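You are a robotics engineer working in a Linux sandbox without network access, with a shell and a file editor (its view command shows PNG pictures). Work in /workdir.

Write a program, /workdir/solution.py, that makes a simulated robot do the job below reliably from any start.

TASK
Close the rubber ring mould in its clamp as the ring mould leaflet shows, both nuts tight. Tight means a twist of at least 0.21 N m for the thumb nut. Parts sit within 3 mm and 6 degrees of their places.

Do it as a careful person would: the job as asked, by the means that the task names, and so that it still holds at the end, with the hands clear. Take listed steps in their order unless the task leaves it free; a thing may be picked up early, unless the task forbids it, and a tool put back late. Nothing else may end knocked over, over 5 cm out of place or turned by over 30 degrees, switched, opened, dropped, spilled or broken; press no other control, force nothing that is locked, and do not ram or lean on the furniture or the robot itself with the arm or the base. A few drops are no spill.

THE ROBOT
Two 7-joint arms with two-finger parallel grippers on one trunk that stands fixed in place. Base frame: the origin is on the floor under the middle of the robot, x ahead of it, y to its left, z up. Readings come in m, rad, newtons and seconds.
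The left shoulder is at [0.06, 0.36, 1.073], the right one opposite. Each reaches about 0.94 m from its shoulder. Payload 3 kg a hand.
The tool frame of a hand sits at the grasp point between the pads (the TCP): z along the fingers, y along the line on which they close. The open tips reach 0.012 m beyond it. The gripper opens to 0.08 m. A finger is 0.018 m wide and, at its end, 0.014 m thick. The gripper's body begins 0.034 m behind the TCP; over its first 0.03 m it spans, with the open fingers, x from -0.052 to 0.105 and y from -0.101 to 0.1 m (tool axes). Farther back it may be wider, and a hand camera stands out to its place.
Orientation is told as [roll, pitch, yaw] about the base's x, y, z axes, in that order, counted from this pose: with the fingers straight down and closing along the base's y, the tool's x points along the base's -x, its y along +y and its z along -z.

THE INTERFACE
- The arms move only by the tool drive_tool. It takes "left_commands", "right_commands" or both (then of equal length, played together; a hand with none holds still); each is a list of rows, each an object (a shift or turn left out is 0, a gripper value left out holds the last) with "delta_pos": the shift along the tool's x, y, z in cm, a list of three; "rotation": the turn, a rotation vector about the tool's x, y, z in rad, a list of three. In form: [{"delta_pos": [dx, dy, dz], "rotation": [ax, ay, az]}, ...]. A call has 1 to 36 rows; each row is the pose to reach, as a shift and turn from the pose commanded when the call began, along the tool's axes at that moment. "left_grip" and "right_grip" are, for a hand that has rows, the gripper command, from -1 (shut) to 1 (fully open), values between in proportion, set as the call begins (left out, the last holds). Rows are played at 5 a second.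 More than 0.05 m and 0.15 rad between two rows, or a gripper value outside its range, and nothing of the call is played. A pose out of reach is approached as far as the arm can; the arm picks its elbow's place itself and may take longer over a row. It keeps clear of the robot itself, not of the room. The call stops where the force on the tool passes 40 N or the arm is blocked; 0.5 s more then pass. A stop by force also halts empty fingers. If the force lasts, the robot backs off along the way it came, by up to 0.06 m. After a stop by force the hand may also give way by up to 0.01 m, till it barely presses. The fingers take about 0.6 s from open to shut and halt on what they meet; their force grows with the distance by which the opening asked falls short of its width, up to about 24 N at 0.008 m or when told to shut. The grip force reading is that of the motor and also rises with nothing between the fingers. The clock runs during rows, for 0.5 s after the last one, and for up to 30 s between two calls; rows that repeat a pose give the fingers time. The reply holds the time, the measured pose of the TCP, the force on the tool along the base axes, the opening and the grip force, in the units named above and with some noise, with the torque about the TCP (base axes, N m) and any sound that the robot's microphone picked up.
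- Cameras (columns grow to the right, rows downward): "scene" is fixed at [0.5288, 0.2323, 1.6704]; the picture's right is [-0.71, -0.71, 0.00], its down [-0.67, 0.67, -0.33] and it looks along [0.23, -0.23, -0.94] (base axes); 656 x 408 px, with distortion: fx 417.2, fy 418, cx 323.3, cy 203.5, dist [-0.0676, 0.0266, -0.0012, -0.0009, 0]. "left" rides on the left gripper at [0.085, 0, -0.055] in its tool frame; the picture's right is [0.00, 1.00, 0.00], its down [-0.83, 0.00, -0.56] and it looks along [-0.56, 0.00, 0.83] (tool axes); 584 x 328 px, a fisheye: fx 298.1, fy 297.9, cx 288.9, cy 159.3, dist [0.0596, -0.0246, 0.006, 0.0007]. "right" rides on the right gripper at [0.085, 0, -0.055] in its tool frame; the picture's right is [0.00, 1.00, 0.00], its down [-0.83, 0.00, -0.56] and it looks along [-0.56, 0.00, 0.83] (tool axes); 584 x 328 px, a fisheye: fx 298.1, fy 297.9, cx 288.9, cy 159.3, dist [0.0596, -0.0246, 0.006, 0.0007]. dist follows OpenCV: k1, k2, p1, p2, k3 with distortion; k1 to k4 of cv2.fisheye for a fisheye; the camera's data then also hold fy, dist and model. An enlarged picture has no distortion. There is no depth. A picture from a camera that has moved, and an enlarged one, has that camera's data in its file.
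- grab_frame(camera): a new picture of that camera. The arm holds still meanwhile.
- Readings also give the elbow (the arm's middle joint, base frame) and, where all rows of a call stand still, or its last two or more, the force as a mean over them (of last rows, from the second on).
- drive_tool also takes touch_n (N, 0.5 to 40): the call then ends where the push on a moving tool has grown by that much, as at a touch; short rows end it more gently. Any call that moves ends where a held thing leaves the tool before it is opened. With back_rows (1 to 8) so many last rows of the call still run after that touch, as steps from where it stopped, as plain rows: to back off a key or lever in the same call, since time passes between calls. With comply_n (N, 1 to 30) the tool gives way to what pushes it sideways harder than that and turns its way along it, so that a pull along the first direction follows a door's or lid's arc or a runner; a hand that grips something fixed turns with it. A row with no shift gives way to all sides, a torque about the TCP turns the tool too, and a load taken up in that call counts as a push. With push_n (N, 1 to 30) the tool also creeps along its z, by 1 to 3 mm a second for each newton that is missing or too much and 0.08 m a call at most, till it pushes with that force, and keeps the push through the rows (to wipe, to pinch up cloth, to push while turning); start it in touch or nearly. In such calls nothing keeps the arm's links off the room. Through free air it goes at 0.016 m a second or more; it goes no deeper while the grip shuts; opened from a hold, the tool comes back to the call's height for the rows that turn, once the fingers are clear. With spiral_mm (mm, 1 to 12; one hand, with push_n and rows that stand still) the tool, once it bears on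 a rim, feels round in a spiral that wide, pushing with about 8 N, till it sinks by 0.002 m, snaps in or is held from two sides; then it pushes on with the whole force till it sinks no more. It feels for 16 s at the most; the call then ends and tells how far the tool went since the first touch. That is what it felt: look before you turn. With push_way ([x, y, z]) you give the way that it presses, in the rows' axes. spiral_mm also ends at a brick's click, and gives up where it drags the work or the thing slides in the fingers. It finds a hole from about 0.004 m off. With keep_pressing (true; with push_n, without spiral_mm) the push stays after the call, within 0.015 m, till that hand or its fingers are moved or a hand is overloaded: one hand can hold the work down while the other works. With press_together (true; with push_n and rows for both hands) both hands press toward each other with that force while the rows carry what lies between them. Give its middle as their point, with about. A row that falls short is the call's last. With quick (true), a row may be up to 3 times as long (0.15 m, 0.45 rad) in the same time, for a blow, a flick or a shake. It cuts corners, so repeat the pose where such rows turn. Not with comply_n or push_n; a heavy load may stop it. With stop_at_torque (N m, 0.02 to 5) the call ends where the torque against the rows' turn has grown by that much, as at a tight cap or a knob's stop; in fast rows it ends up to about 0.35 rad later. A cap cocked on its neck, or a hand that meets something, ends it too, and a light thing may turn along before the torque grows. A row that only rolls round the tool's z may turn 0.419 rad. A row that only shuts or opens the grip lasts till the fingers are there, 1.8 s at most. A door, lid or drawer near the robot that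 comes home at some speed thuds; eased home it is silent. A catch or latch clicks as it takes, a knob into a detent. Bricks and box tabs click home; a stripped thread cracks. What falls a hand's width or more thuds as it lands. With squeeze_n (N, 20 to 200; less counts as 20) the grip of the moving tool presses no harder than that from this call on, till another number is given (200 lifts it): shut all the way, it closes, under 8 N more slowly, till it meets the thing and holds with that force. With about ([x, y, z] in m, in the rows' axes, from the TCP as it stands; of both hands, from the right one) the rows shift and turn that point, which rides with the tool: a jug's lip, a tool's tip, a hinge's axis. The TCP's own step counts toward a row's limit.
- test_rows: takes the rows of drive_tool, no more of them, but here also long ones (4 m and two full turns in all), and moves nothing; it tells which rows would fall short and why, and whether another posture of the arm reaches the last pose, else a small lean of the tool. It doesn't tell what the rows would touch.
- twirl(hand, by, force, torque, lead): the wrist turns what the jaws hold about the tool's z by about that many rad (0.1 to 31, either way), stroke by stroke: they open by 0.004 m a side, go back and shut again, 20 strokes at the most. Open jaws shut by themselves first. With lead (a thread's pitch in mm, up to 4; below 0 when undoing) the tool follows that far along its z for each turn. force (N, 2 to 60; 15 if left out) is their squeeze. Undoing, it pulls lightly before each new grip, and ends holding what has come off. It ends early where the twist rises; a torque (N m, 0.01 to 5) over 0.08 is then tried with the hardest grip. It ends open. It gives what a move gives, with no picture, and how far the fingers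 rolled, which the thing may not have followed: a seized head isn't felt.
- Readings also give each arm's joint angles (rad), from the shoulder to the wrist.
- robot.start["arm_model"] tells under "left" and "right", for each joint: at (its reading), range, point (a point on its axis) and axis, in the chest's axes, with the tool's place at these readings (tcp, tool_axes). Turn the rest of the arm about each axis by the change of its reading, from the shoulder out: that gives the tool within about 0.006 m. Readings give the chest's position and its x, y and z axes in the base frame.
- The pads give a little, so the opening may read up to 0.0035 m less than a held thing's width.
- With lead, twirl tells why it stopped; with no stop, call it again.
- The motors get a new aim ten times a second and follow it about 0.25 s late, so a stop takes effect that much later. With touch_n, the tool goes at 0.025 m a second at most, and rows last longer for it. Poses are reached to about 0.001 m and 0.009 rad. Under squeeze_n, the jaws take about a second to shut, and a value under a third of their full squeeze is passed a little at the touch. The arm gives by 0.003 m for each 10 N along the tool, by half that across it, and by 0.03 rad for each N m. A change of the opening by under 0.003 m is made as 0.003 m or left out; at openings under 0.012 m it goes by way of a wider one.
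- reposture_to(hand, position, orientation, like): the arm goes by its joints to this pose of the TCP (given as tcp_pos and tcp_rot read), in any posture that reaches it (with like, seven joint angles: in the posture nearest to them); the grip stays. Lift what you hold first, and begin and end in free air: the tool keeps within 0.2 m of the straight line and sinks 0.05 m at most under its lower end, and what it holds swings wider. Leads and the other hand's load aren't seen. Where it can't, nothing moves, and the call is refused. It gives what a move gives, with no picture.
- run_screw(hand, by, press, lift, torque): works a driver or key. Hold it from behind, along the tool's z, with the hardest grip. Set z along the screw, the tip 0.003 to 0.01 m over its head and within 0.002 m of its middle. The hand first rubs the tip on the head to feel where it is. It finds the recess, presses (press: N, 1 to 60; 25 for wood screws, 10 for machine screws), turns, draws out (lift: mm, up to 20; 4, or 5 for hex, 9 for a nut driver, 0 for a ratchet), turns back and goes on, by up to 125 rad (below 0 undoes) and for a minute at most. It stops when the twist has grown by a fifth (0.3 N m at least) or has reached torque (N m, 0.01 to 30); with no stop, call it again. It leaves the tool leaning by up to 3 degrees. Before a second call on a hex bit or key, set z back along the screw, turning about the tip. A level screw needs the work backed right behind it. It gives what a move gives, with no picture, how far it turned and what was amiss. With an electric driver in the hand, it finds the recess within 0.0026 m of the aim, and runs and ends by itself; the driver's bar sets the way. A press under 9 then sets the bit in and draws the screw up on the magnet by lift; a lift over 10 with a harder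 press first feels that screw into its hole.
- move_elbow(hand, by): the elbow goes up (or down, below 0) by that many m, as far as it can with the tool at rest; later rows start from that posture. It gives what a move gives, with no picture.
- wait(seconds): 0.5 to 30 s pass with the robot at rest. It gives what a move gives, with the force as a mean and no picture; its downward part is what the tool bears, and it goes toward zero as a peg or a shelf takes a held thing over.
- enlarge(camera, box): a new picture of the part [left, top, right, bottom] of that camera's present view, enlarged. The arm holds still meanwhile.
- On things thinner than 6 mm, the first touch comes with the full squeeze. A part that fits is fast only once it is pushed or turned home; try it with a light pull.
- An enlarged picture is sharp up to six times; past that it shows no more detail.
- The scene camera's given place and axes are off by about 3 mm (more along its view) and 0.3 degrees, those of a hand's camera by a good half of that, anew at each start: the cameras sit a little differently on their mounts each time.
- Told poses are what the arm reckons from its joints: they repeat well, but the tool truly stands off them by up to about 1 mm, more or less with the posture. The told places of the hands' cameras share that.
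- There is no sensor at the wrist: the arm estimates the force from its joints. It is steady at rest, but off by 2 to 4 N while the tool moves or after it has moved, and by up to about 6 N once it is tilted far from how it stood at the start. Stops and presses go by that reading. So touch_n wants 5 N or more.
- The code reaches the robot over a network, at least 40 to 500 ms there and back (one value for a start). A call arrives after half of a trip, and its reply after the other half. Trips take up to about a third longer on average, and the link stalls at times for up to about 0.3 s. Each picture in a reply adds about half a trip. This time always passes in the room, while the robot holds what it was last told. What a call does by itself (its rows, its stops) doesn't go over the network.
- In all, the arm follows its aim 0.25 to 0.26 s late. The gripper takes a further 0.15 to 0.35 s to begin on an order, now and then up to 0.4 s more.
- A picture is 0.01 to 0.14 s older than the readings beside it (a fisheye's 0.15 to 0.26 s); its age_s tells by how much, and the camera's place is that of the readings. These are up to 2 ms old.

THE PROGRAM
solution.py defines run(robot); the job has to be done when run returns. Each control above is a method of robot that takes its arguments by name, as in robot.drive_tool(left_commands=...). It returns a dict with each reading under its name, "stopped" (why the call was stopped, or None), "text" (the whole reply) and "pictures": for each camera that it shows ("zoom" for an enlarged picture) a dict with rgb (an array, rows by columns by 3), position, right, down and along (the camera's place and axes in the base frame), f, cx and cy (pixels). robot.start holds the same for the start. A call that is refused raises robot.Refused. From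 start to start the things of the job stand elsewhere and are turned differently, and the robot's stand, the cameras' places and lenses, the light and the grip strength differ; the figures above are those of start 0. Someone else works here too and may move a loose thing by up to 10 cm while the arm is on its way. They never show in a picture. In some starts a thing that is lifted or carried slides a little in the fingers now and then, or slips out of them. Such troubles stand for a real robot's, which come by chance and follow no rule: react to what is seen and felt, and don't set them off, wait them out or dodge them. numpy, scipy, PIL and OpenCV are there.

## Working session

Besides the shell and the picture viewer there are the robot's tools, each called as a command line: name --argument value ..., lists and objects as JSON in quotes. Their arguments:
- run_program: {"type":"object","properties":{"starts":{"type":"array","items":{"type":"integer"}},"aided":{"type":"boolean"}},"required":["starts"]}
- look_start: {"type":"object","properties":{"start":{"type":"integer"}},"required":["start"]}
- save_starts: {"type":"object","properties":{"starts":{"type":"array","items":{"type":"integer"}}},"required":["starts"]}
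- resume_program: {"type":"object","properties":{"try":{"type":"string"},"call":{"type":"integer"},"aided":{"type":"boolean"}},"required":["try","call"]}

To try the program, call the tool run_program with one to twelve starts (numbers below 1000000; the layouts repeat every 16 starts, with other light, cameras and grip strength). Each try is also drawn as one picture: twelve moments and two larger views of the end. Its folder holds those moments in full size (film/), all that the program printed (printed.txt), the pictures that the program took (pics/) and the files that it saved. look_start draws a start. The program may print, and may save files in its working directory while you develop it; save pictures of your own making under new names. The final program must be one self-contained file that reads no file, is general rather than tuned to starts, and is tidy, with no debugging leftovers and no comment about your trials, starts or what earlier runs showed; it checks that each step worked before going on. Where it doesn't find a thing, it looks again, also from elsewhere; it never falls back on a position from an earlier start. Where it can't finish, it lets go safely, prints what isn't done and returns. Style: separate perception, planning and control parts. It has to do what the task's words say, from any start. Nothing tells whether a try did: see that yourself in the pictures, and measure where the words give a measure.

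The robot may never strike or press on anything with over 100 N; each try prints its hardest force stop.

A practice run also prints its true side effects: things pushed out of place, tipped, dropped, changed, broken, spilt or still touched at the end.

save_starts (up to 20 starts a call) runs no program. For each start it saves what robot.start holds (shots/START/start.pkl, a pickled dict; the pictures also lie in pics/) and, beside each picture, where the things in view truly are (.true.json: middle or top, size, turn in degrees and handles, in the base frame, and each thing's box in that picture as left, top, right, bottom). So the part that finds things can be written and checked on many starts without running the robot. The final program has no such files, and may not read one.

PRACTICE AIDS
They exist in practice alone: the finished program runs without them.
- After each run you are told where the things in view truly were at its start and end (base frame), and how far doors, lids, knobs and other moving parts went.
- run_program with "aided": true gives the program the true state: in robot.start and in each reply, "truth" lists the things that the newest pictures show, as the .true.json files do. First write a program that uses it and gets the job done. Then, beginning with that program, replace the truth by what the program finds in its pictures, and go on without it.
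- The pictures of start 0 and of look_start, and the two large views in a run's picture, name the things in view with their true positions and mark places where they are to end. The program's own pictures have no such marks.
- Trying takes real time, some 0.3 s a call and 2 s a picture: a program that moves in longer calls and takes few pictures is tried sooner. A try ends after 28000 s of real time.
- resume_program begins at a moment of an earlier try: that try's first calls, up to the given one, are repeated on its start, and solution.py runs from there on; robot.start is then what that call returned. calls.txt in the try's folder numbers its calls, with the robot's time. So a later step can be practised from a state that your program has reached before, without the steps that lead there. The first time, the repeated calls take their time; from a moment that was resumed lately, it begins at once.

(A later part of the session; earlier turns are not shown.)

```bash
cd /workdir && ls && wc -l src/*.py && ls runs | tail -15 && ls runs/036_start85 runs/036_start85/film
```

```text
__pycache__
build.sh
bushlog.py
dev_collect.py
dev_hook.py
dev_survey.py
dims.py
dims2.py
dl.py
ed.py
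ev.sh
exp.sh
explib.py
fv.py
grid.py
lg.sh
mont.py
mv.sh
nt.sh
pics
pk.sh
resume.py
runs
shots
solution.py
src
start0
surv.py
sv.py
v
    23 src/00_head.py
   185 src/10_geometry.py
   144 src/20_shapes.py
   247 src/30_fit.py
   199 src/35_find.py
   235 src/38_scene.py
    79 src/45_arm.py
   442 src/47_plan.py
    51 src/48_views.py
   182 src/50_hand.py
   428 src/60_job.py
  2215 total
031_start77
031_start78
031_start80
032_start72
033_start67
034_start67
035_start67
036_start81
036_start82
036_start83
036_start84
036_start85
036_start86
036_start87
036_start88
runs/036_start85:
calls.txt
film
film.png
fits.pkl
log.txt
pics
printed.txt
solution.py
states.z

runs/036_start85/film:
00_0s.png
01_50s.png
02_103s.png
03_157s.png
04_222s.png
05_310s.png
06_383s.png
07_529s.png
08_738s.png
09_913s.png
10_1071s.png
11_1195s.png
```

```bash
cd /workdir && cat src/00_head.py src/10_geometry.py src/20_shapes.py
```

```text
"""Close the rubber ring mould in its clamp, in the order of the leaflet.

The file has five parts: geometry, the shapes of the things, perception, planning and control.
Lengths are in metres, poses are 4 x 4 matrices, and a part's origin is the middle of its underside.
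"""
import copy
import itertools
from contextlib import contextmanager, suppress
from dataclasses import dataclass, field, replace
from functools import cached_property, lru_cache

import cv2
import numpy as np
from scipy import ndimage
from scipy.spatial.transform import Rotation

MM = 0.001


class Trouble(Exception):
    """A step did not work out."""


# ======================================================================================
# Geometry
# ======================================================================================

UP = np.array([0.0, 0.0, 1.0])
FINGERS_DOWN = np.diag([-1.0, 1.0, -1.0])
ALL_YAWS = np.radians(np.arange(0, 360, 15))


def rotation(vector):
    return Rotation.from_rotvec(vector).as_matrix()


def rotation_vector(matrix):
    return Rotation.from_matrix(matrix[:3, :3]).as_rotvec()


def make_pose(position=(0, 0, 0), axes=np.eye(3)):
    pose = np.eye(4)
    pose[:3, :3] = axes
    pose[:3, 3] = position
    return pose


def flat_pose(x=0.0, y=0.0, z=0.0, yaw=0.0):
    return make_pose((x, y, z), rotation(UP * yaw))


def tool_axes(yaw, tilt=0.0):
    """Fingers down, turned by yaw, then tipped away from the camera's side by tilt."""
    return rotation(UP * yaw) @ rotation([0, -tilt, 0]) @ FINGERS_DOWN


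def inverse(pose):
    return make_pose(-pose[:3, :3].T @ pose[:3, 3], pose[:3, :3].T)


def transform(pose, points):
    return np.asarray(points) @ pose[:3, :3].T + pose[:3, 3]


def shifted(pose, shift):
    return make_pose(pose[:3, 3] + shift, pose[:3, :3])


def raised(pose, height):
    return shifted(pose, UP * height)


def nudged(pose, step):
    """The pose shifted by step[:3] and turned about its own origin by step[3:]."""
    return make_pose(pose[:3, 3] + step[:3], rotation(step[3:]) @ pose[:3, :3])


def yaw_of(pose):
    return float(np.arctan2(pose[1, 0], pose[0, 0]))


def lean_of(pose):
    return float(np.arccos(np.clip(pose[2, 2], -1, 1)))


def is_upright(pose):
    return lean_of(pose) < 0.5


def heading_of(direction):
    return float(np.arctan2(direction[1], direction[0]))


def wrapped(angle, period=2 * np.pi):
    return (angle + period / 2) % period - period / 2


def unit(vectors):
    return vectors / np.maximum(np.linalg.norm(vectors, axis=-1, keepdims=True), 1e-12)


def swing_between(start, end):
    """The rotation vector of the shortest turn that takes one direction to another."""
    axis = np.cross(start, end)
    return unit(axis) * np.arctan2(np.linalg.norm(axis), start @ end)


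def pose_difference(target, pose):
    return np.concatenate([target[:3, 3] - pose[:3, 3], rotation_vector(target[:3, :3] @ pose[:3, :3].T)])


def is_near(pose, other, distance, angle):
    return np.abs(pose[:3, 3] - other[:3, 3]).max() < distance and np.abs(pose_difference(pose, other)[3:]).max() < angle


def slab_span(start, step, low, high):
    """The stretch of start + t * step that lies between low and high."""
    step = np.where(np.abs(step) < 1e-12, 1e-12, step)
    first, second = (low - start) / step, (high - start) / step
    return np.minimum(first, second), np.maximum(first, second)


@dataclass
class Box:
    low: tuple
    high: tuple

    def distance(self, points):
        beyond = np.maximum(self.low - points, points - self.high)
        return np.linalg.norm(np.maximum(beyond, 0), axis=-1) + np.minimum(beyond.max(-1), 0)

    def hides(self, eye, points, margin):
        enter, leave = slab_span(eye, points - eye, np.subtract(self.low, margin), np.add(self.high, margin))
        return np.maximum(enter.max(-1), 0) < np.minimum(leave.min(-1), 1)

    def grown(self, margin):
        return Box(np.subtract(self.low, margin), np.add(self.high, margin))

    def skin(self, spacing):
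        ticks = [np.linspace(a, b, int(np.ceil((b - a) / spacing)) + 1) for a, b in zip(self.low, self.high)]
        points = np.stack(np.meshgrid(*ticks), -1).reshape(-1, 3)
        return points[self.distance(points) > -1e-6]


@dataclass
class Cylinder:
    radius: float
    bottom: float
    top: float
    centre: tuple = (0.0, 0.0)

    def distance(self, points):
        beyond = np.stack([np.linalg.norm(points[..., :2] - self.centre, axis=-1) - self.radius,
                           np.maximum(self.bottom - points[..., 2], points[..., 2] - self.top)], -1)
        return np.linalg.norm(np.maximum(beyond, 0), axis=-1) + np.minimum(beyond.max(-1), 0)

    def hides(self, eye, points, margin):
        start, step = eye[:2] - self.centre, points - eye
        square = np.maximum((step[:, :2] ** 2).sum(-1), 1e-12)
        nearest = -(step[:, :2] @ start) / square
        inside = nearest ** 2 - (start @ start - (self.radius + margin) ** 2) / square
        half = np.sqrt(np.maximum(inside, 0))
        enter, leave = slab_span(eye[2], step[:, 2], self.bottom - margin, self.top + margin)
        enter, leave = np.maximum(enter, nearest - half), np.minimum(leave, nearest + half)
        return (inside > 0) & (np.maximum(enter, 0) < np.minimum(leave, 1))

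    def grown(self, margin):
        return Cylinder(self.radius + margin, self.bottom - margin, self.top + margin, self.centre)

    def skin(self, spacing):
        levels = np.linspace(self.bottom, self.top, int(np.ceil((self.top - self.bottom) / spacing)) + 1)
        return np.concatenate([circle(self.radius, z, self.centre, 12)[:, :3] for z in levels])

    def flanks(self, eye):
        """The two lines along which the side passes out of sight."""
        towards = eye[:2] - self.centre
        spread = np.arccos(min(self.radius / max(np.linalg.norm(towards), 1e-9), 1.0))
        angles = np.arctan2(towards[1], towards[0]) + np.array([-spread, spread])
        feet = self.centre + self.radius * np.stack([np.cos(angles), np.sin(angles)], -1)
        return np.concatenate([line((*foot, self.bottom), (*foot, self.top), 1 * MM) for foot in feet])


def corners_of(*bodies):
    return np.concatenate([transform(pose, solid.skin(1.0)) for solids, pose in bodies for solid in solids])


def line(start, end, spacing=2 * MM):
    """Samples of a straight edge: each row holds a point and the edge's direction there."""
    start, end = np.array(start), np.array(end)
    count = max(2, int(np.linalg.norm(end - start) / spacing))
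    points = start + (np.arange(count)[:, None] + 1) / (count + 1) * (end - start)
    return np.hstack([points, np.tile(unit(end - start), (count, 1))])


def circle(radius, z, centre=(0.0, 0.0), count=40):
    angles = np.arange(count) * 2 * np.pi / count
    cos, sin, one = np.cos(angles), np.sin(angles), np.ones(count)
    return np.stack([centre[0] + radius * cos, centre[1] + radius * sin, z * one, -sin, cos, 0 * one], -1)


def polygon(corners, z):
    return np.concatenate([line((*a, z), (*b, z)) for a, b in zip(corners, np.roll(corners, -1, 0))])


def rectangle(length, width):
    return np.array([(1, 1), (-1, 1), (-1, -1), (1, -1)]) * (length / 2, width / 2)


# ======================================================================================
# The shapes of the parts and of the hand
# ======================================================================================

@dataclass(eq=False)
class Shape:
    """A part: its solids and the edges that a picture shows of it.

    It looks the same after a turn by period, is gripped across width, and has the given outline
    from the height of its waist up to its top. Riders are other shapes, with their poses, that move with it.
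    Rests are the poses in which it lies on the table when it has toppled.
    """

    name: str
    colour: str
    height: float
    solids: list
    edges: np.ndarray
    round_sides: list = field(default_factory=list)
    period: float = 2 * np.pi
    width: float = 0.0
    outline: np.ndarray = None
    waist: float = 0.0
    riders: tuple = ()
    soft: bool = False
    rests: tuple = ()

    @property
    def is_round(self):
        return self.period == 0

    @cached_property
    def footprint(self):
        return np.unique(self.solids[0].skin(10 * MM) * (1, 1, 0), axis=0)

    def gap_under(self, pose, seat):
        """How high the highest point of the underside is above the seat."""
        return transform(pose, self.footprint)[:, 2].max() - seat[2, 3]

    def padded(self, margin):
        return [solid.grown(margin) for solid in self.solids]

    def squeezed_to(self, opening):
        """The shape as it is between the fingers: a rubber block gets narrower."""
        if not self.soft:
            return self
        scale = np.array([1, opening / self.width, 1])
        return replace(self, edges=self.edges * np.tile(scale, 2), solids=[Box(box.low * scale, box.high * scale) for box in self.solids])


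def block(length, width, bottom, top, x=0.0, y=0.0):
    return Box((x - length / 2, y - width / 2, bottom), (x + length / 2, y + width / 2, top))


BASE_TOP, RIB_TOP, STUD_TOP = 12 * MM, 17 * MM, 72 * MM
HALF_HEIGHT, BORE_DEPTH, PLATE_HEIGHT, STEM_LENGTH = 16 * MM, 8 * MM, 8 * MM, 20 * MM
STUDS = [(56 * MM, 0.0), (-56 * MM, 0.0)]
STOUT_BORE, SLIM_BORE, SPRUE = (16 * MM, 0.0), (-17 * MM, 0.0), (0.0, -17 * MM)
PLATE_TOP = BASE_TOP + 2 * HALF_HEIGHT + PLATE_HEIGHT
THREAD_PITCH, THREAD_START = 1.25 * MM, PLATE_TOP + 7.3 * MM


def clamp_shape():
    ribs = [block(48 * MM, 5 * MM, BASE_TOP, RIB_TOP, y=side * 28.5 * MM) for side in (1, -1)]
    ribs += [block(5 * MM, 24 * MM, BASE_TOP, RIB_TOP, x=side * 39.5 * MM) for side in (1, -1)]
    studs = [Cylinder(3.95 * MM, BASE_TOP, STUD_TOP - 1 * MM, centre) for centre in STUDS]
    edges = [polygon(rectangle(149.4 * MM, 89.4 * MM), BASE_TOP - 0.6 * MM)]
    edges += [circle(3 * MM, STUD_TOP, centre, 14) for centre in STUDS]
    return Shape("clamp", "steel", BASE_TOP, [block(149.6 * MM, 89.6 * MM, 0, BASE_TOP - 0.5 * MM)] + ribs + studs,
                 np.concatenate(edges), [Cylinder(3.95 * MM, 22 * MM, STUD_TOP - 2 * MM, centre) for centre in STUDS],
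                 period=np.pi, width=62 * MM, outline=rectangle(150 * MM, 90 * MM), waist=BASE_TOP)


def half_shape(name, colour, bevel, circles):
    corners = rectangle(72 * MM, 50 * MM)
    edges = [polygon(rectangle(72 * MM - bevel, 50 * MM - bevel), HALF_HEIGHT - bevel / 3), polygon(corners, bevel)]
    edges += [line((*corner, 0), (*corner, HALF_HEIGHT)) for corner in corners * (1 - bevel / 0.08)]
    edges += [circle(radius * MM, HALF_HEIGHT, centre, int(4 * radius + 8)) for radius, centre in circles]
    return Shape(name, colour, HALF_HEIGHT, [block(72 * MM, 50 * MM, 0, HALF_HEIGHT)], np.concatenate(edges),
                 width=50 * MM, outline=corners, waist=3 * MM, soft=True)


def plate_shape():
    edges = [polygon(rectangle(140 * MM, 52 * MM), PLATE_HEIGHT)]
    edges += [circle(4.6 * MM, PLATE_HEIGHT, centre, 28) for centre in STUDS]
    edges += [circle(3.8 * MM, PLATE_HEIGHT, (0.0, side * SPRUE[1]), 24) for side in (1, -1)]
    return Shape("pressure plate", "steel", PLATE_HEIGHT, [block(140 * MM, 52 * MM, 0, PLATE_HEIGHT)], np.concatenate(edges),
                 period=np.pi, width=52 * MM, outline=rectangle(140 * MM, 52 * MM), waist=PLATE_HEIGHT)


def turned_over(quarters, middle, lift):
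    """The pose of a round part turned over about the point so high on its axis, which then lies at lift."""
    return make_pose(UP * lift, rotation([0, quarters * np.pi / 2, 0])) @ flat_pose(z=-middle)


def core_shape(name, radius):
    height, chamfer = 23 * MM, 1.35 * MM
    body, ends = Cylinder(radius, chamfer, height - chamfer), Cylinder(radius - 1.18 * MM, 0, height)
    edges = [circle(solid.radius, z) for solid in (body, ends) for z in (solid.top, solid.bottom)]
    return Shape(name, "gold", height, [body, ends], np.concatenate(edges), [body], period=0, width=2 * radius,
                 outline=circle(radius, 0)[:, :2], waist=10 * MM, rests=(turned_over(1, height / 2, radius),))


def bush_shape():
    height = 34 * MM
    head, stem = Cylinder(8 * MM, STEM_LENGTH, height), Cylinder(2.8 * MM, 0, STEM_LENGTH)
    edges = [circle(8 * MM, height), circle(6.14 * MM, height), circle(8 * MM, STEM_LENGTH), circle(2.8 * MM, 0, count=16)]
    return Shape("sprue bush", "gold", height, [head, stem], np.concatenate(edges), [head, stem], period=0, width=16 * MM,
                 outline=circle(8 * MM, 0)[:, :2], waist=24 * MM,
                 rests=(turned_over(1, 27 * MM, 8 * MM), turned_over(2, 27 * MM, 7 * MM)))


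def nut_shape():
    height, collar = 15 * MM, 5 * MM
    corners = circle(15 * MM, 0, count=12)[:, :2]
    edges = [polygon(corners, height), polygon(corners, collar), circle(4.22 * MM, height, count=28)]
    return Shape("thumb nut", "black", height, [Cylinder(14.6 * MM, collar, height), Cylinder(10 * MM, 0, collar)],
                 np.concatenate(edges), period=np.pi / 6, width=29 * MM, outline=corners, waist=collar + 2 * MM)


CLAMP, PLATE, BUSH, NUT = clamp_shape(), plate_shape(), bush_shape(), nut_shape()
YELLOW = half_shape("yellow mould half", "gold", 0.3 * MM, [(12.8, STOUT_BORE), (10.54, SLIM_BORE)])
PINK = half_shape("pink mould half", "pink", 0.0, [(10.04, STOUT_BORE), (7.76, SLIM_BORE), (3.18, SPRUE)])
STOUT, SLIM = core_shape("stout core", 9.75 * MM), core_shape("slim core", 7.45 * MM)

FINGER_TIP = 12 * MM
FULL_OPENING = 80 * MM
HAND_BODY = [Box((-22 * MM, -101 * MM, -112 * MM), (22 * MM, 101 * MM, -34 * MM)),
             Box((-53 * MM, -18 * MM, -82 * MM), (-22 * MM, 18 * MM, -44 * MM)),
             Cylinder(46 * MM, -220 * MM, -100 * MM)]
HAND_CAMERA = Box((74 * MM, -14 * MM, -84 * MM), (109 * MM, 14 * MM, -48 * MM))


def hand_solids(opening):
    """The fingers and the hand's body in the tool's frame."""
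    half = opening / 2
    fingers = []
    for side in (1, -1):
        fingers.append(block(19 * MM, 15 * MM, -9 * MM, FINGER_TIP, y=side * (half + 7 * MM)))
        fingers.append(block(21 * MM, 17 * MM, -21 * MM, -9 * MM, y=side * (half + 13.5 * MM)))
        fingers.append(block(21 * MM, 17 * MM, -34 * MM, -21 * MM, y=side * (half + 18 * MM)))
    return fingers + HAND_BODY
```

```bash
cd /workdir && cat src/30_fit.py src/35_find.py
```

```text
# ======================================================================================
# Perception
# ======================================================================================

class Grid:
    """A map of the table from above: rows run along x, columns along y."""

    CELL, LOW, SHAPE = 2 * MM, np.array([0.2, -0.7]), (520, 700)

    @classmethod
    def cells(cls, points):
        cells = np.clip(np.rint((points[..., :2] - cls.LOW) / cls.CELL), 0, np.subtract(cls.SHAPE, 1)).astype(int)
        return cells[..., 0], cells[..., 1]

    @classmethod
    def place(cls, cell):
        return cls.LOW + np.asarray(cell) * cls.CELL

    @classmethod
    def paint(cls, image, points, value):
        """Fill the convex hull of the points."""
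        corners = np.rint(16 * (points[:, :2] - cls.LOW)[:, ::-1] / cls.CELL).astype(np.int32)
        return cv2.fillConvexPoly(image, cv2.convexHull(corners), value, shift=4)

    @classmethod
    def depth_inside(cls, mask):
        return cv2.distanceTransform(mask.astype(np.uint8), cv2.DIST_L2, 5) * cls.CELL


class View:
    """An undistorted picture, the camera's pose, and the things that may stand in its way."""

    TABLE_TINT = np.array([0.72, 1.0, 1.28])

    def __init__(self, picture, camera, blockers=()):
        self.rgb = np.asarray(picture["rgb"], np.uint8)
        self.image = cv2.GaussianBlur(self.rgb.astype(np.float32), (0, 0), 0.8)
        self.focal = np.array([picture["f"], picture.get("fy", picture["f"])])
        self.centre = np.array([picture["cx"], picture["cy"]])
        self.camera, self.blockers = camera, list(blockers)

    @classmethod
    def imagined(cls, camera, blockers):
        """A blank view of about the field of a hand's camera, to tell what it would show."""
        return cls({"rgb": np.zeros((60, 110, 3)), "f": 50.0, "cx": 55.0, "cy": 30.0}, camera, blockers)

    @property
    def eye(self):
        return self.camera[:3, 3]

    def local(self, points):
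        return (points - self.eye) @ self.camera[:3, :3]

    def project(self, points):
        local = self.local(points)
        return self.centre + self.focal * local[..., :2] / np.maximum(local[..., 2:], 1e-3)

    def on_level(self, pixels, z):
        """Where the rays through the pixels meet a level plane."""
        slopes = (np.asarray(pixels) - self.centre) / self.focal
        rays = np.concatenate([slopes, np.ones_like(slopes[..., :1])], -1) @ self.camera[:3, :3].T
        return self.eye + rays * (z - self.eye[2]) / np.minimum(rays[..., 2:], -1e-3)

    def contains(self, pixels, border=4):
        return ((pixels > border) & (pixels < np.array(self.rgb.shape[1::-1]) - 1 - border)).all(-1)

    def sample(self, pixels, image=None):
        image = self.image if image is None else image
        flat = np.asarray(pixels, np.float32).reshape(-1, 2)
        padded = np.resize(flat, (int(np.ceil(len(flat) / 512)) or 1, 512, 2))
        values = cv2.remap(image, padded[..., 0], padded[..., 1], cv2.INTER_LINEAR, borderMode=cv2.BORDER_REPLICATE)
        return values.reshape(-1, *image.shape[2:])[:len(flat)].reshape(*np.shape(pixels)[:-1], *image.shape[2:])

    def hidden(self, points, things, margin):
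        hidden = np.zeros(len(points), bool)
        for solids, pose in things:
            back = inverse(pose)
            eye, local = transform(back, self.eye), transform(back, points)
            for solid in solids:
                hidden |= solid.hides(eye, local, margin)
        return hidden

    def clear_of(self, points, others):
        """Which points are in the picture, with neither the hand nor another thing before them."""
        return self.contains(self.project(points)) & ~self.hidden(points, list(others) + self.blockers, 0.8 * MM)

    def shadow_of(self, things, margin):
        """The pixels that the things cover."""
        mask = np.zeros(self.rgb.shape[:2], np.uint8)
        for solids, pose in things:
            for solid in solids:
                points = transform(pose, solid.grown(margin).skin(30 * MM))
                if self.local(points)[:, 2].min() > 0.02:
                    cv2.fillConvexPoly(mask, cv2.convexHull(self.project(points).round().astype(np.int32)), 1)
        return mask > 0

    @cached_property
    def unblocked(self):
        return ~self.shadow_of(self.blockers, 2 * MM)

    @cached_property
    def colours(self):
        """A mask for each colour that matters, with the camera's colour cast taken out by the table's blue."""
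        def analysed(image):
            hue, saturation, value = np.moveaxis(cv2.cvtColor(image / 255, cv2.COLOR_RGB2HSV), -1, 0)
            return hue, saturation, value, (hue > 190) & (hue < 240) & (saturation > 0.22)

        _, saturation, _, blue = analysed(self.image)
        plain = blue & (saturation > 0.3)
        tint = np.median(self.image[plain], 0) if plain.mean() > 0.1 else self.TABLE_TINT
        gains = np.clip(self.TABLE_TINT * tint.mean() / tint, 0.85, 1.18).astype(np.float32)
        hue, saturation, value, blue = analysed(self.image * gains)
        light = np.median(value[blue]) if blue.mean() > 0.02 else 0.45
        return {"table": blue,
                "pink": ((hue > 315) | (hue < 10)) & (saturation > 0.17) & (saturation < 0.6),
                "gold": (hue > 12) & (hue < 80) & (saturation > 0.3),
                "steel": (saturation < 0.22) & (value > 0.7 * light),
                "black": (saturation < 0.26) & (value < 0.9 * light)}

    def from_above(self, mask, z):
        """The mask laid onto the map's grid at height z, with NaN where the view shows nothing."""
        plane = np.array([[0, Grid.CELL, Grid.LOW[0] - self.eye[0]], [Grid.CELL, 0, Grid.LOW[1] - self.eye[1]],
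                          [0, 0, z - self.eye[2]]])
        lens = np.array([[self.focal[0], 0, self.centre[0]], [0, self.focal[1], self.centre[1]], [0, 0, 1]])
        return cv2.warpPerspective(np.where(self.unblocked, mask, np.nan).astype(np.float32),
                                   lens @ self.camera[:3, :3].T @ plane, Grid.SHAPE[::-1],
                                   flags=cv2.INTER_LINEAR | cv2.WARP_INVERSE_MAP, borderValue=np.nan)


def own_edges(view, shape, pose, others):
    eye = transform(inverse(pose), view.eye)
    edges = np.concatenate([shape.edges] + [side.flanks(eye) for side in shape.round_sides])
    points = transform(pose, edges[:, :3])
    facing = np.abs((unit(edges[:, :3] - eye) * edges[:, 3:]).sum(-1)) < 0.97
    return edges[facing & view.clear_of(points, others) & ~view.hidden(points, [(shape.solids, pose)], -0.25 * MM)]


def visible_edges(view, shape, pose, others):
    """The samples of the edges of the shape and its riders that the view shows, in the shape's own frame."""
    members = [(shape, np.eye(4)), *shape.riders]
    bodies = [(member.solids, pose @ offset) for member, offset in members]
    shown = []
    for index, (member, offset) in enumerate(members):
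        edges = own_edges(view, member, pose @ offset, [*others, *bodies[:index], *bodies[index + 1:]])
        shown.append(np.hstack([transform(offset, edges[:, :3]), edges[:, 3:] @ offset[:3, :3].T]))
    return np.concatenate(shown)


def share_shown(view, shape, pose, others):
    return len(visible_edges(view, shape, pose, others)) / len(shape.edges)


def projected_edges(view, edges, pose):
    """The edge samples as points, pixels and unit normals in the picture."""
    points = transform(pose, edges[:, :3])
    pixels = view.project(points)
    along = unit(view.project(points + 0.1 * MM * edges[:, 3:] @ pose[:3, :3].T) - pixels)
    return points, pixels, np.stack([-along[:, 1], along[:, 0]], -1)


def nearest_steps(view, pixels, normals, reach):
    """How far along each normal the colour steps most sharply, and how clear that step is (0 to 1)."""
    offsets = np.arange(-reach - 2, reach + 3)
    along = np.stack([normals[:, 1], -normals[:, 0]], -1)
    grid = (pixels[:, None, None] + offsets[None, :, None, None] * normals[:, None, None]
            + np.array([-2, 0, 2])[None, None, :, None] * along[:, None, None])
    profile = view.sample(grid).mean(2)
    steps = np.linalg.norm(profile[:, 2:] - profile[:, :-2], axis=-1)
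    contrast = steps[:, 1:-1] / (profile[:, 2:-2].mean(-1) + 40)
    peaks = (steps[:, 1:-1] >= steps[:, :-2]) & (steps[:, 1:-1] > steps[:, 2:])
    merit = peaks * np.minimum(contrast, 0.5) * np.exp(-0.7 * (offsets[2:-2] / reach) ** 2)
    rows, best = np.arange(len(pixels)), merit.argmax(1)
    before, peak, after = (steps[rows, best + k] for k in range(3))
    fraction = 0.5 * (before - after) / np.minimum(before - 2 * peak + after, -1e-6)
    clarity = peaks[rows, best] * np.clip((contrast[rows, best] - 0.035) / 0.1, 0, 1)
    return offsets[2:-2][best] + np.clip(fraction, -0.5, 0.5), clarity


def edge_equations(view, edges, pose, reach):
    """Pixel misfits of the edges, their weights, and their slopes for a step of the part and of the camera."""
    points, pixels, normals = projected_edges(view, edges, pose)
    local = view.local(points)
    reach = int(np.clip(reach * view.focal[0] / local[:, 2].mean(), 3, 30))
    misfits, clarity = nearest_steps(view, pixels, normals, reach)
    slope = normals * view.focal / local[:, 2:]
    slope = np.column_stack([slope, -(slope * local[:, :2]).sum(-1) / local[:, 2]])
    world = slope @ view.camera[:3, :3].T
    by_part = np.hstack([world, np.cross(points - pose[:3, 3], world)])
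    by_camera = -np.hstack([slope, np.cross(local, slope)])
    return misfits, clarity, by_part, by_camera, reach


def solve_robustly(slopes, misfits, clarity, scale, prior_weights, prior_misfits):
    """Least squares that discounts stray edges; all edges together count as a few dozen measurements."""
    step = np.zeros(slopes.shape[1])
    share = min(1.0, 60 / max(clarity.sum(), 1)) / 0.5 ** 2
    for width in (2 * scale, scale, scale):
        weights = share * clarity / (1 + ((misfits - slopes @ step) / width) ** 2) ** 2
        normal = (slopes * weights[:, None]).T @ slopes + prior_weights
        step = np.linalg.solve(normal, slopes.T @ (weights * misfits) + prior_weights @ prior_misfits)
    return step


def fit_pose(views, shape, pose, leeway, others=(), anchor=None, reach=2 * MM, axes=np.eye(3)):
    """Draw the shape's edges onto those in the views; leeway says how far the pose may leave the anchor.

    Leeway is three shifts and three turns along the given axes.
    Returns the pose and its support: the share of the visible edges that the pictures bear out.
    """
    anchor = pose if anchor is None else anchor
    frame = np.kron(np.eye(2), axes)
    prior = frame @ np.diag(np.asarray(leeway) ** -2.0) @ frame.T
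    support = 0.0
    for stage in (1, 1, 0.6, 0.6, 0.3, 0.3, 0.2):
        shown = [(view, visible_edges(view, shape, pose, others)) for view in views]
        equations = [edge_equations(view, edges, pose, stage * reach) for view, edges in shown if len(edges) > 8]
        if not equations:
            return pose, 0.0
        misfits, clarity, slopes = (np.concatenate([part[k] for part in equations]) for k in range(3))
        scale = max(1.2, 0.35 * max(part[4] for part in equations))
        step = solve_robustly(slopes, misfits, clarity, scale, prior, pose_difference(anchor, pose))
        support = float((np.minimum(2 * clarity, 1) * (np.abs(misfits - slopes @ step) < 1.3)).mean())
        pose = nudged(pose, step)
    return pose, support


def fit_mount(views, shape, pose, others):
    """The small shift and turn of the camera on its mount that makes all views of a part on the table agree.

    Returns it with the part's pose and the support that the views then give.
    """
    views, told, table = [copy.copy(view) for view in views], [view.camera for view in views], pose[2, 3]
    pose = fit_pose(views, shape, pose, ON_TABLE, others, reach=6 * MM)[0]
    mount = np.zeros(6)
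    leeway = np.array([0.02, 0.02, 0.5 * MM, 1e-3, 1e-3, 0.3] + [1.5 * MM] * 3 + [0.003] * 3)
    for reach in (3.5, 3.5, 2, 2, 1, 1, 0.7, 0.7):
        equations = [edge_equations(view, visible_edges(view, shape, pose, others), pose, reach * MM) for view in views]
        misfits, clarity, by_part, by_camera = (np.concatenate([part[k] for part in equations]) for k in range(4))
        slopes = np.hstack([by_part, by_camera])
        prior = np.concatenate([UP * (table - pose[2, 3]), swing_between(pose[:3, 2], UP), -mount])
        step = solve_robustly(slopes, misfits, clarity, 0.5 * equations[0][4], np.diag((0.25 * leeway) ** -2.0), prior)
        pose, mount = nudged(pose, step[:6]), mount + step[6:]
        for view, camera in zip(views, told):
            view.camera = camera @ nudged(np.eye(4), mount)
    return nudged(np.eye(4), mount), pose, np.median([fit_pose([view], shape, pose, ANY_HEIGHT, others)[1] for view in views])


ON_TABLE = (0.01, 0.01, 0.3 * MM, 0.0003, 0.0003, 0.3)
ANY_HEIGHT = (0.01, 0.01, 0.01, 0.002, 0.002, 0.3)
IN_STACK = (1 * MM, 1 * MM, 0.1 * MM, 0.0003, 0.0003, 0.02)
ON_STUD = (0.1 * MM, 0.1 * MM, 3 * MM, 0.0003, 0.0003, 0.3)
IN_SEAT = (0.3 * MM, 0.3 * MM, 2 * MM, 0.0003, 0.0003, 0.02)
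COCKED = (3 * MM, 3 * MM, 3 * MM, 0.1, 0.1, 0.1)
IN_FINGERS = (1 * MM, 0.3 * MM, 2 * MM, 0.002, 0.03, 0.003)
FAIR_SUPPORT, CLEAR_SUPPORT, PLAIN_SUPPORT, FULL_SUPPORT = 0.42, 0.52, 0.6, 0.78


def levelled(pose):
    return flat_pose(*pose[:3, 3], yaw_of(pose))


def fit_resting(views, shape, pose, leeway, others, reach=4 * MM):
    """A fit of a part that is not held; a round one has no turn about its axis to be found."""
    spins = shape.is_round and abs(pose[2, 2]) > 0.5
    return fit_pose(views, shape, pose, leeway[:5] + (1e-3,) if spins else leeway, others, reach=reach)


def likeliest(fits):
    """The best of some fits; the first is the one expected, and gives way only to a clearly better one."""
    expected, *others = fits
    return max([(expected, expected[1] + 0.08)] + [(fit, fit[1]) for fit in others], key=lambda entry: entry[1])[0]


def level_or_cocked(view, shape, fit, others):
    """The fit, unless it is poor and the part is plainly seen to lie cocked there, with one side up on something."""
    if shape.is_round or fit[1] > FULL_SUPPORT:
        return fit
    cocked = fit_pose([view], shape, fit[0], COCKED, others, reach=4 * MM)
    return likeliest([fit, cocked]) if cocked[1] > FULL_SUPPORT else fit


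def hull_slice(views, masks, z):
    """The cells at height z that the views, bar one in five, show inside their masks; NaN where none looks."""
    layers = np.sort([view.from_above(mask, z) for view, mask in zip(views, masks)], 0)
    return np.take_along_axis(layers, np.isfinite(layers).sum(0, keepdims=True) // 5, 0)[0]


def table_height(views):
    """Roughly the height at which the views agree best on where the table's top shows."""
    def discord(z):
        layers = [view.from_above(view.colours["table"], z) for view in views]
        shared = np.isfinite(layers).sum(0) > 1
        most, least = np.fmax.reduce(layers)[shared], np.fmin.reduce(layers)[shared]
        return (most - least).sum() / max(most.sum(), 1.0) if most.sum() > 2000 else 1.0

    rough = min(np.arange(0.56, 0.92, 0.02), key=discord)
    return min(rough + np.arange(-16, 17, 4) * MM, key=discord) - 4 * MM


def table_top(bare):
    """The map's cells that lie on the table: the smallest rectangle round all that is seen bare."""
    top = np.zeros(Grid.SHAPE, np.uint8)
    cells = np.argwhere(ndimage.binary_opening(bare, iterations=8))[:, ::-1].astype(np.int32)
    if len(cells):
        cv2.fillConvexPoly(top, cv2.boxPoints(cv2.minAreaRect(cells)).round().astype(np.int32), 1)
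    return top > 0


def wide_parts(mask):
    """The parts of a map's mask that are wider than any part of the mould."""
    return Grid.depth_inside(Grid.depth_inside(mask) <= 0.06) < 0.06


def peaks_of(scores, least, spacing):
    """The cells at which a map's scores peak, the highest first and one to a ridge."""
    ridges, count = ndimage.label((scores > least) & (scores > ndimage.maximum_filter(scores, int(spacing / Grid.CELL)) - 1e-4), np.ones((3, 3)))
    return sorted(ndimage.maximum_position(scores, ridges, range(1, count + 1)), key=lambda cell: -scores[cell])


def outline_template(shape, yaw):
    """Weights that add up the cells inside the outline and take off those in a band around it."""
    corners = shape.outline @ rotation(UP * yaw)[:2, :2].T
    half = int(np.abs(corners).max() / Grid.CELL) + 4
    inside = np.zeros((8 * (2 * half + 1),) * 2, np.uint8)
    cv2.fillConvexPoly(inside, np.rint(8 * (corners[:, ::-1] / Grid.CELL + half) + 3.5).astype(np.int32), 1)
    band = (cv2.distanceTransform(1 - inside, cv2.DIST_L2, 3) < 20) & (inside == 0)
    inside, band = (cv2.resize(part.astype(np.float32), None, fx=1 / 8, fy=1 / 8, interpolation=cv2.INTER_AREA)
                    for part in (inside, band))
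    return inside / inside.sum() - band / band.sum()


def outline_matches(views, shape, table, allowed, colours):
    """Poses at which the shape's outline stands out in its colours, the best first, with their scores."""
    shoulder = max(shape.waist, shape.height - 6 * MM)
    evidence = hull_slice(views, [np.any([view.colours[name] for name in colours], 0) for view in views], table + shoulder)
    if shape.waist < shape.height:
        evidence = np.fmin(evidence, hull_slice(views, [~view.colours["table"] for view in views], table + shape.waist))
    evidence = np.nan_to_num(evidence, nan=0.4)
    yaws = np.arange(0, np.pi, np.radians(5)) if shape.period >= np.pi else [0.0]
    best, best_yaw = np.zeros(Grid.SHAPE, np.float32), np.zeros(Grid.SHAPE, np.float32)
    for yaw in yaws:
        scores = cv2.filter2D(evidence, -1, outline_template(shape, yaw)) * allowed
        best_yaw[scores > best] = yaw
        best = np.maximum(best, scores)
    return [(flat_pose(*Grid.place(cell), table, best_yaw[cell]), float(best[cell])) for cell in peaks_of(best, 0.42, shape.width)[:8]]


def look_alike_turns(shape):
    """Turns that leave the outline as it is, or nearly, but not the part."""
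    return {2 * np.pi: (0.0, np.pi), np.pi / 6: (0.0, np.pi / 12)}.get(shape.period, (0.0,))


def fit_any_way_round(view, shape, pose, others):
    fits = [fit_resting([view], shape, pose @ flat_pose(yaw=turn), ON_TABLE, others) for turn in look_alike_turns(shape)]
    return max(fits, key=lambda fit: fit[1])


def fit_held(view, shape, pose, axes, others):
    """Where a held part is, which may have slid or tipped between the fingers; axes are the tool's."""
    fits = []
    for tip, slide in itertools.product((0.0, 0.15, -0.15), (0, 3, 6, -3, 9, 12)):
        guess = nudged(pose, np.concatenate([-UP * slide * MM, axes[:, 1] * tip]))
        fits.append(fit_pose([view], shape, guess, IN_FINGERS, others, reach=2.5 * MM, axes=axes))
        if fits[-1][1] > FULL_SUPPORT:
            break
    return likeliest(fits)


def fit_view_by_view(views, shape, pose, others):
    """The mean of the fits to each view alone, which bears cameras that disagree a little."""
    shown = [share_shown(view, shape, pose, others) for view in views]
    fits = [fit_resting([view], shape, pose, ON_TABLE, others) for view, share in zip(views, shown) if share > 0.6 * max(shown)]
    if not fits:
        return pose, 0.0
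    weights = np.array([support for _, support in fits]) ** 3 + 1e-6
    step = np.average([pose_difference(fitted, pose) for fitted, _ in fits], 0, weights)
    return nudged(pose, step), float(np.mean([support for _, support in fits]))


def looks_hollow(views, top):
    """Whether a brass part's top has a dark middle, as the bush's funnel has."""
    middle = top + np.concatenate([circle(radius * MM, 0, count=12)[:, :3] for radius in (1, 2.5, 4)])
    rim = top + circle(6.5 * MM, 0, count=24)[:, :3]
    ratios = [np.percentile(view.sample(view.project(middle))[:, 0], 15) / np.median(view.sample(view.project(rim))[:, 0] + 1)
              for view in views if view.clear_of(middle, ()).all()]
    return bool(ratios) and np.median(ratios) < 0.8


def brass_top_agrees(views, shape, pose):
    return not (shape.is_round and is_upright(pose)) or looks_hollow(views, transform(pose, UP * shape.height)) == (shape is BUSH)


def sightings(views, shape, table, allowed, others=(), colours=None):
    """Where the views show a part of this shape standing on the table: (merit, shape, pose), merit up to 1."""
    found = []
    for guess, score in outline_matches(views, shape, table, allowed, colours or [shape.colour]):
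        fits = [fit_view_by_view(views, shape, guess @ flat_pose(yaw=turn), others) for turn in look_alike_turns(shape)]
        pose, support = max(fits, key=lambda fit: fit[1])
        if support > 0.45:
            found.append((support * np.sqrt(score) * (1 if brass_top_agrees(views, shape, pose) else 0.6), shape, pose))
    return found


def brass_spots(views, table, allowed):
    """Places on the table at which something small looks like brass, the likeliest first."""
    def share_of_views(z):
        layers = np.array([view.from_above(view.colours["gold"], z) for view in views])
        return np.nansum(layers, 0) / np.maximum(np.isfinite(layers).sum(0), 1)

    disc = outline_template(SLIM, 0.0)
    scores = np.max([cv2.filter2D(share_of_views(table + z * MM).astype(np.float32), -1, disc) for z in (12, 22, 33)], 0) * allowed
    return [np.append(Grid.place(cell), table) for cell in peaks_of(scores, 0.25, 40 * MM)[:6]]


def silhouette_match(view, shape, pose, evidence):
    """Slide the part over the table to where its silhouette stands out best: (score, pose)."""
    def shrunk(image):
        return cv2.resize(image.astype(np.float32), None, fx=0.25, fy=0.25, interpolation=cv2.INTER_AREA)

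    inside = shrunk(view.shadow_of([(shape.solids, pose)], 0.0))
    if inside.sum() < 9:
        return 0.0, pose
    reach = int(0.4 * np.sqrt(inside.sum())) | 1
    near = cv2.dilate(inside, cv2.getStructuringElement(cv2.MORPH_ELLIPSE, (reach + 2, reach + 2)))
    left, top, width, height = cv2.boundingRect((near > 0).astype(np.uint8))
    template = (inside / inside.sum() - (near - inside) / (near - inside).sum())[top:top + height, left:left + width]
    _, score, _, corner = cv2.minMaxLoc(cv2.matchTemplate(shrunk(evidence), template, cv2.TM_CCORR))
    middle = corners_of((shape.solids, pose)).mean(0)
    pixel = view.project(middle) + 4 * (np.array(corner) - (left, top))
    return score, shifted(pose, view.on_level(pixel, middle[2]) - middle)


def close_sightings(view, shape, spot, others):
    """Fits of a brass part near the spot, standing and in each of its rests: (pose, support)."""
    evidence = (0.5 * view.colours["gold"] + 0.5 * ~view.colours["table"]) * (view.unblocked & ~view.shadow_of(others, 1.5 * MM))
    fits = []
    for rest in (np.eye(4), *shape.rests):
        yaws = ALL_YAWS if abs(rest[2, 2]) < 0.5 else (0.0,)
        matches = sorted((silhouette_match(view, shape, flat_pose(*spot, yaw) @ rest, evidence) for yaw in yaws), key=lambda match: -match[0])
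        for _, guess in matches[:4]:
            score, guess = silhouette_match(view, shape, guess, evidence)
            if score > 0.3:
                fits.append(fit_resting([view], shape, guess, ON_TABLE, others))
    return fits
```

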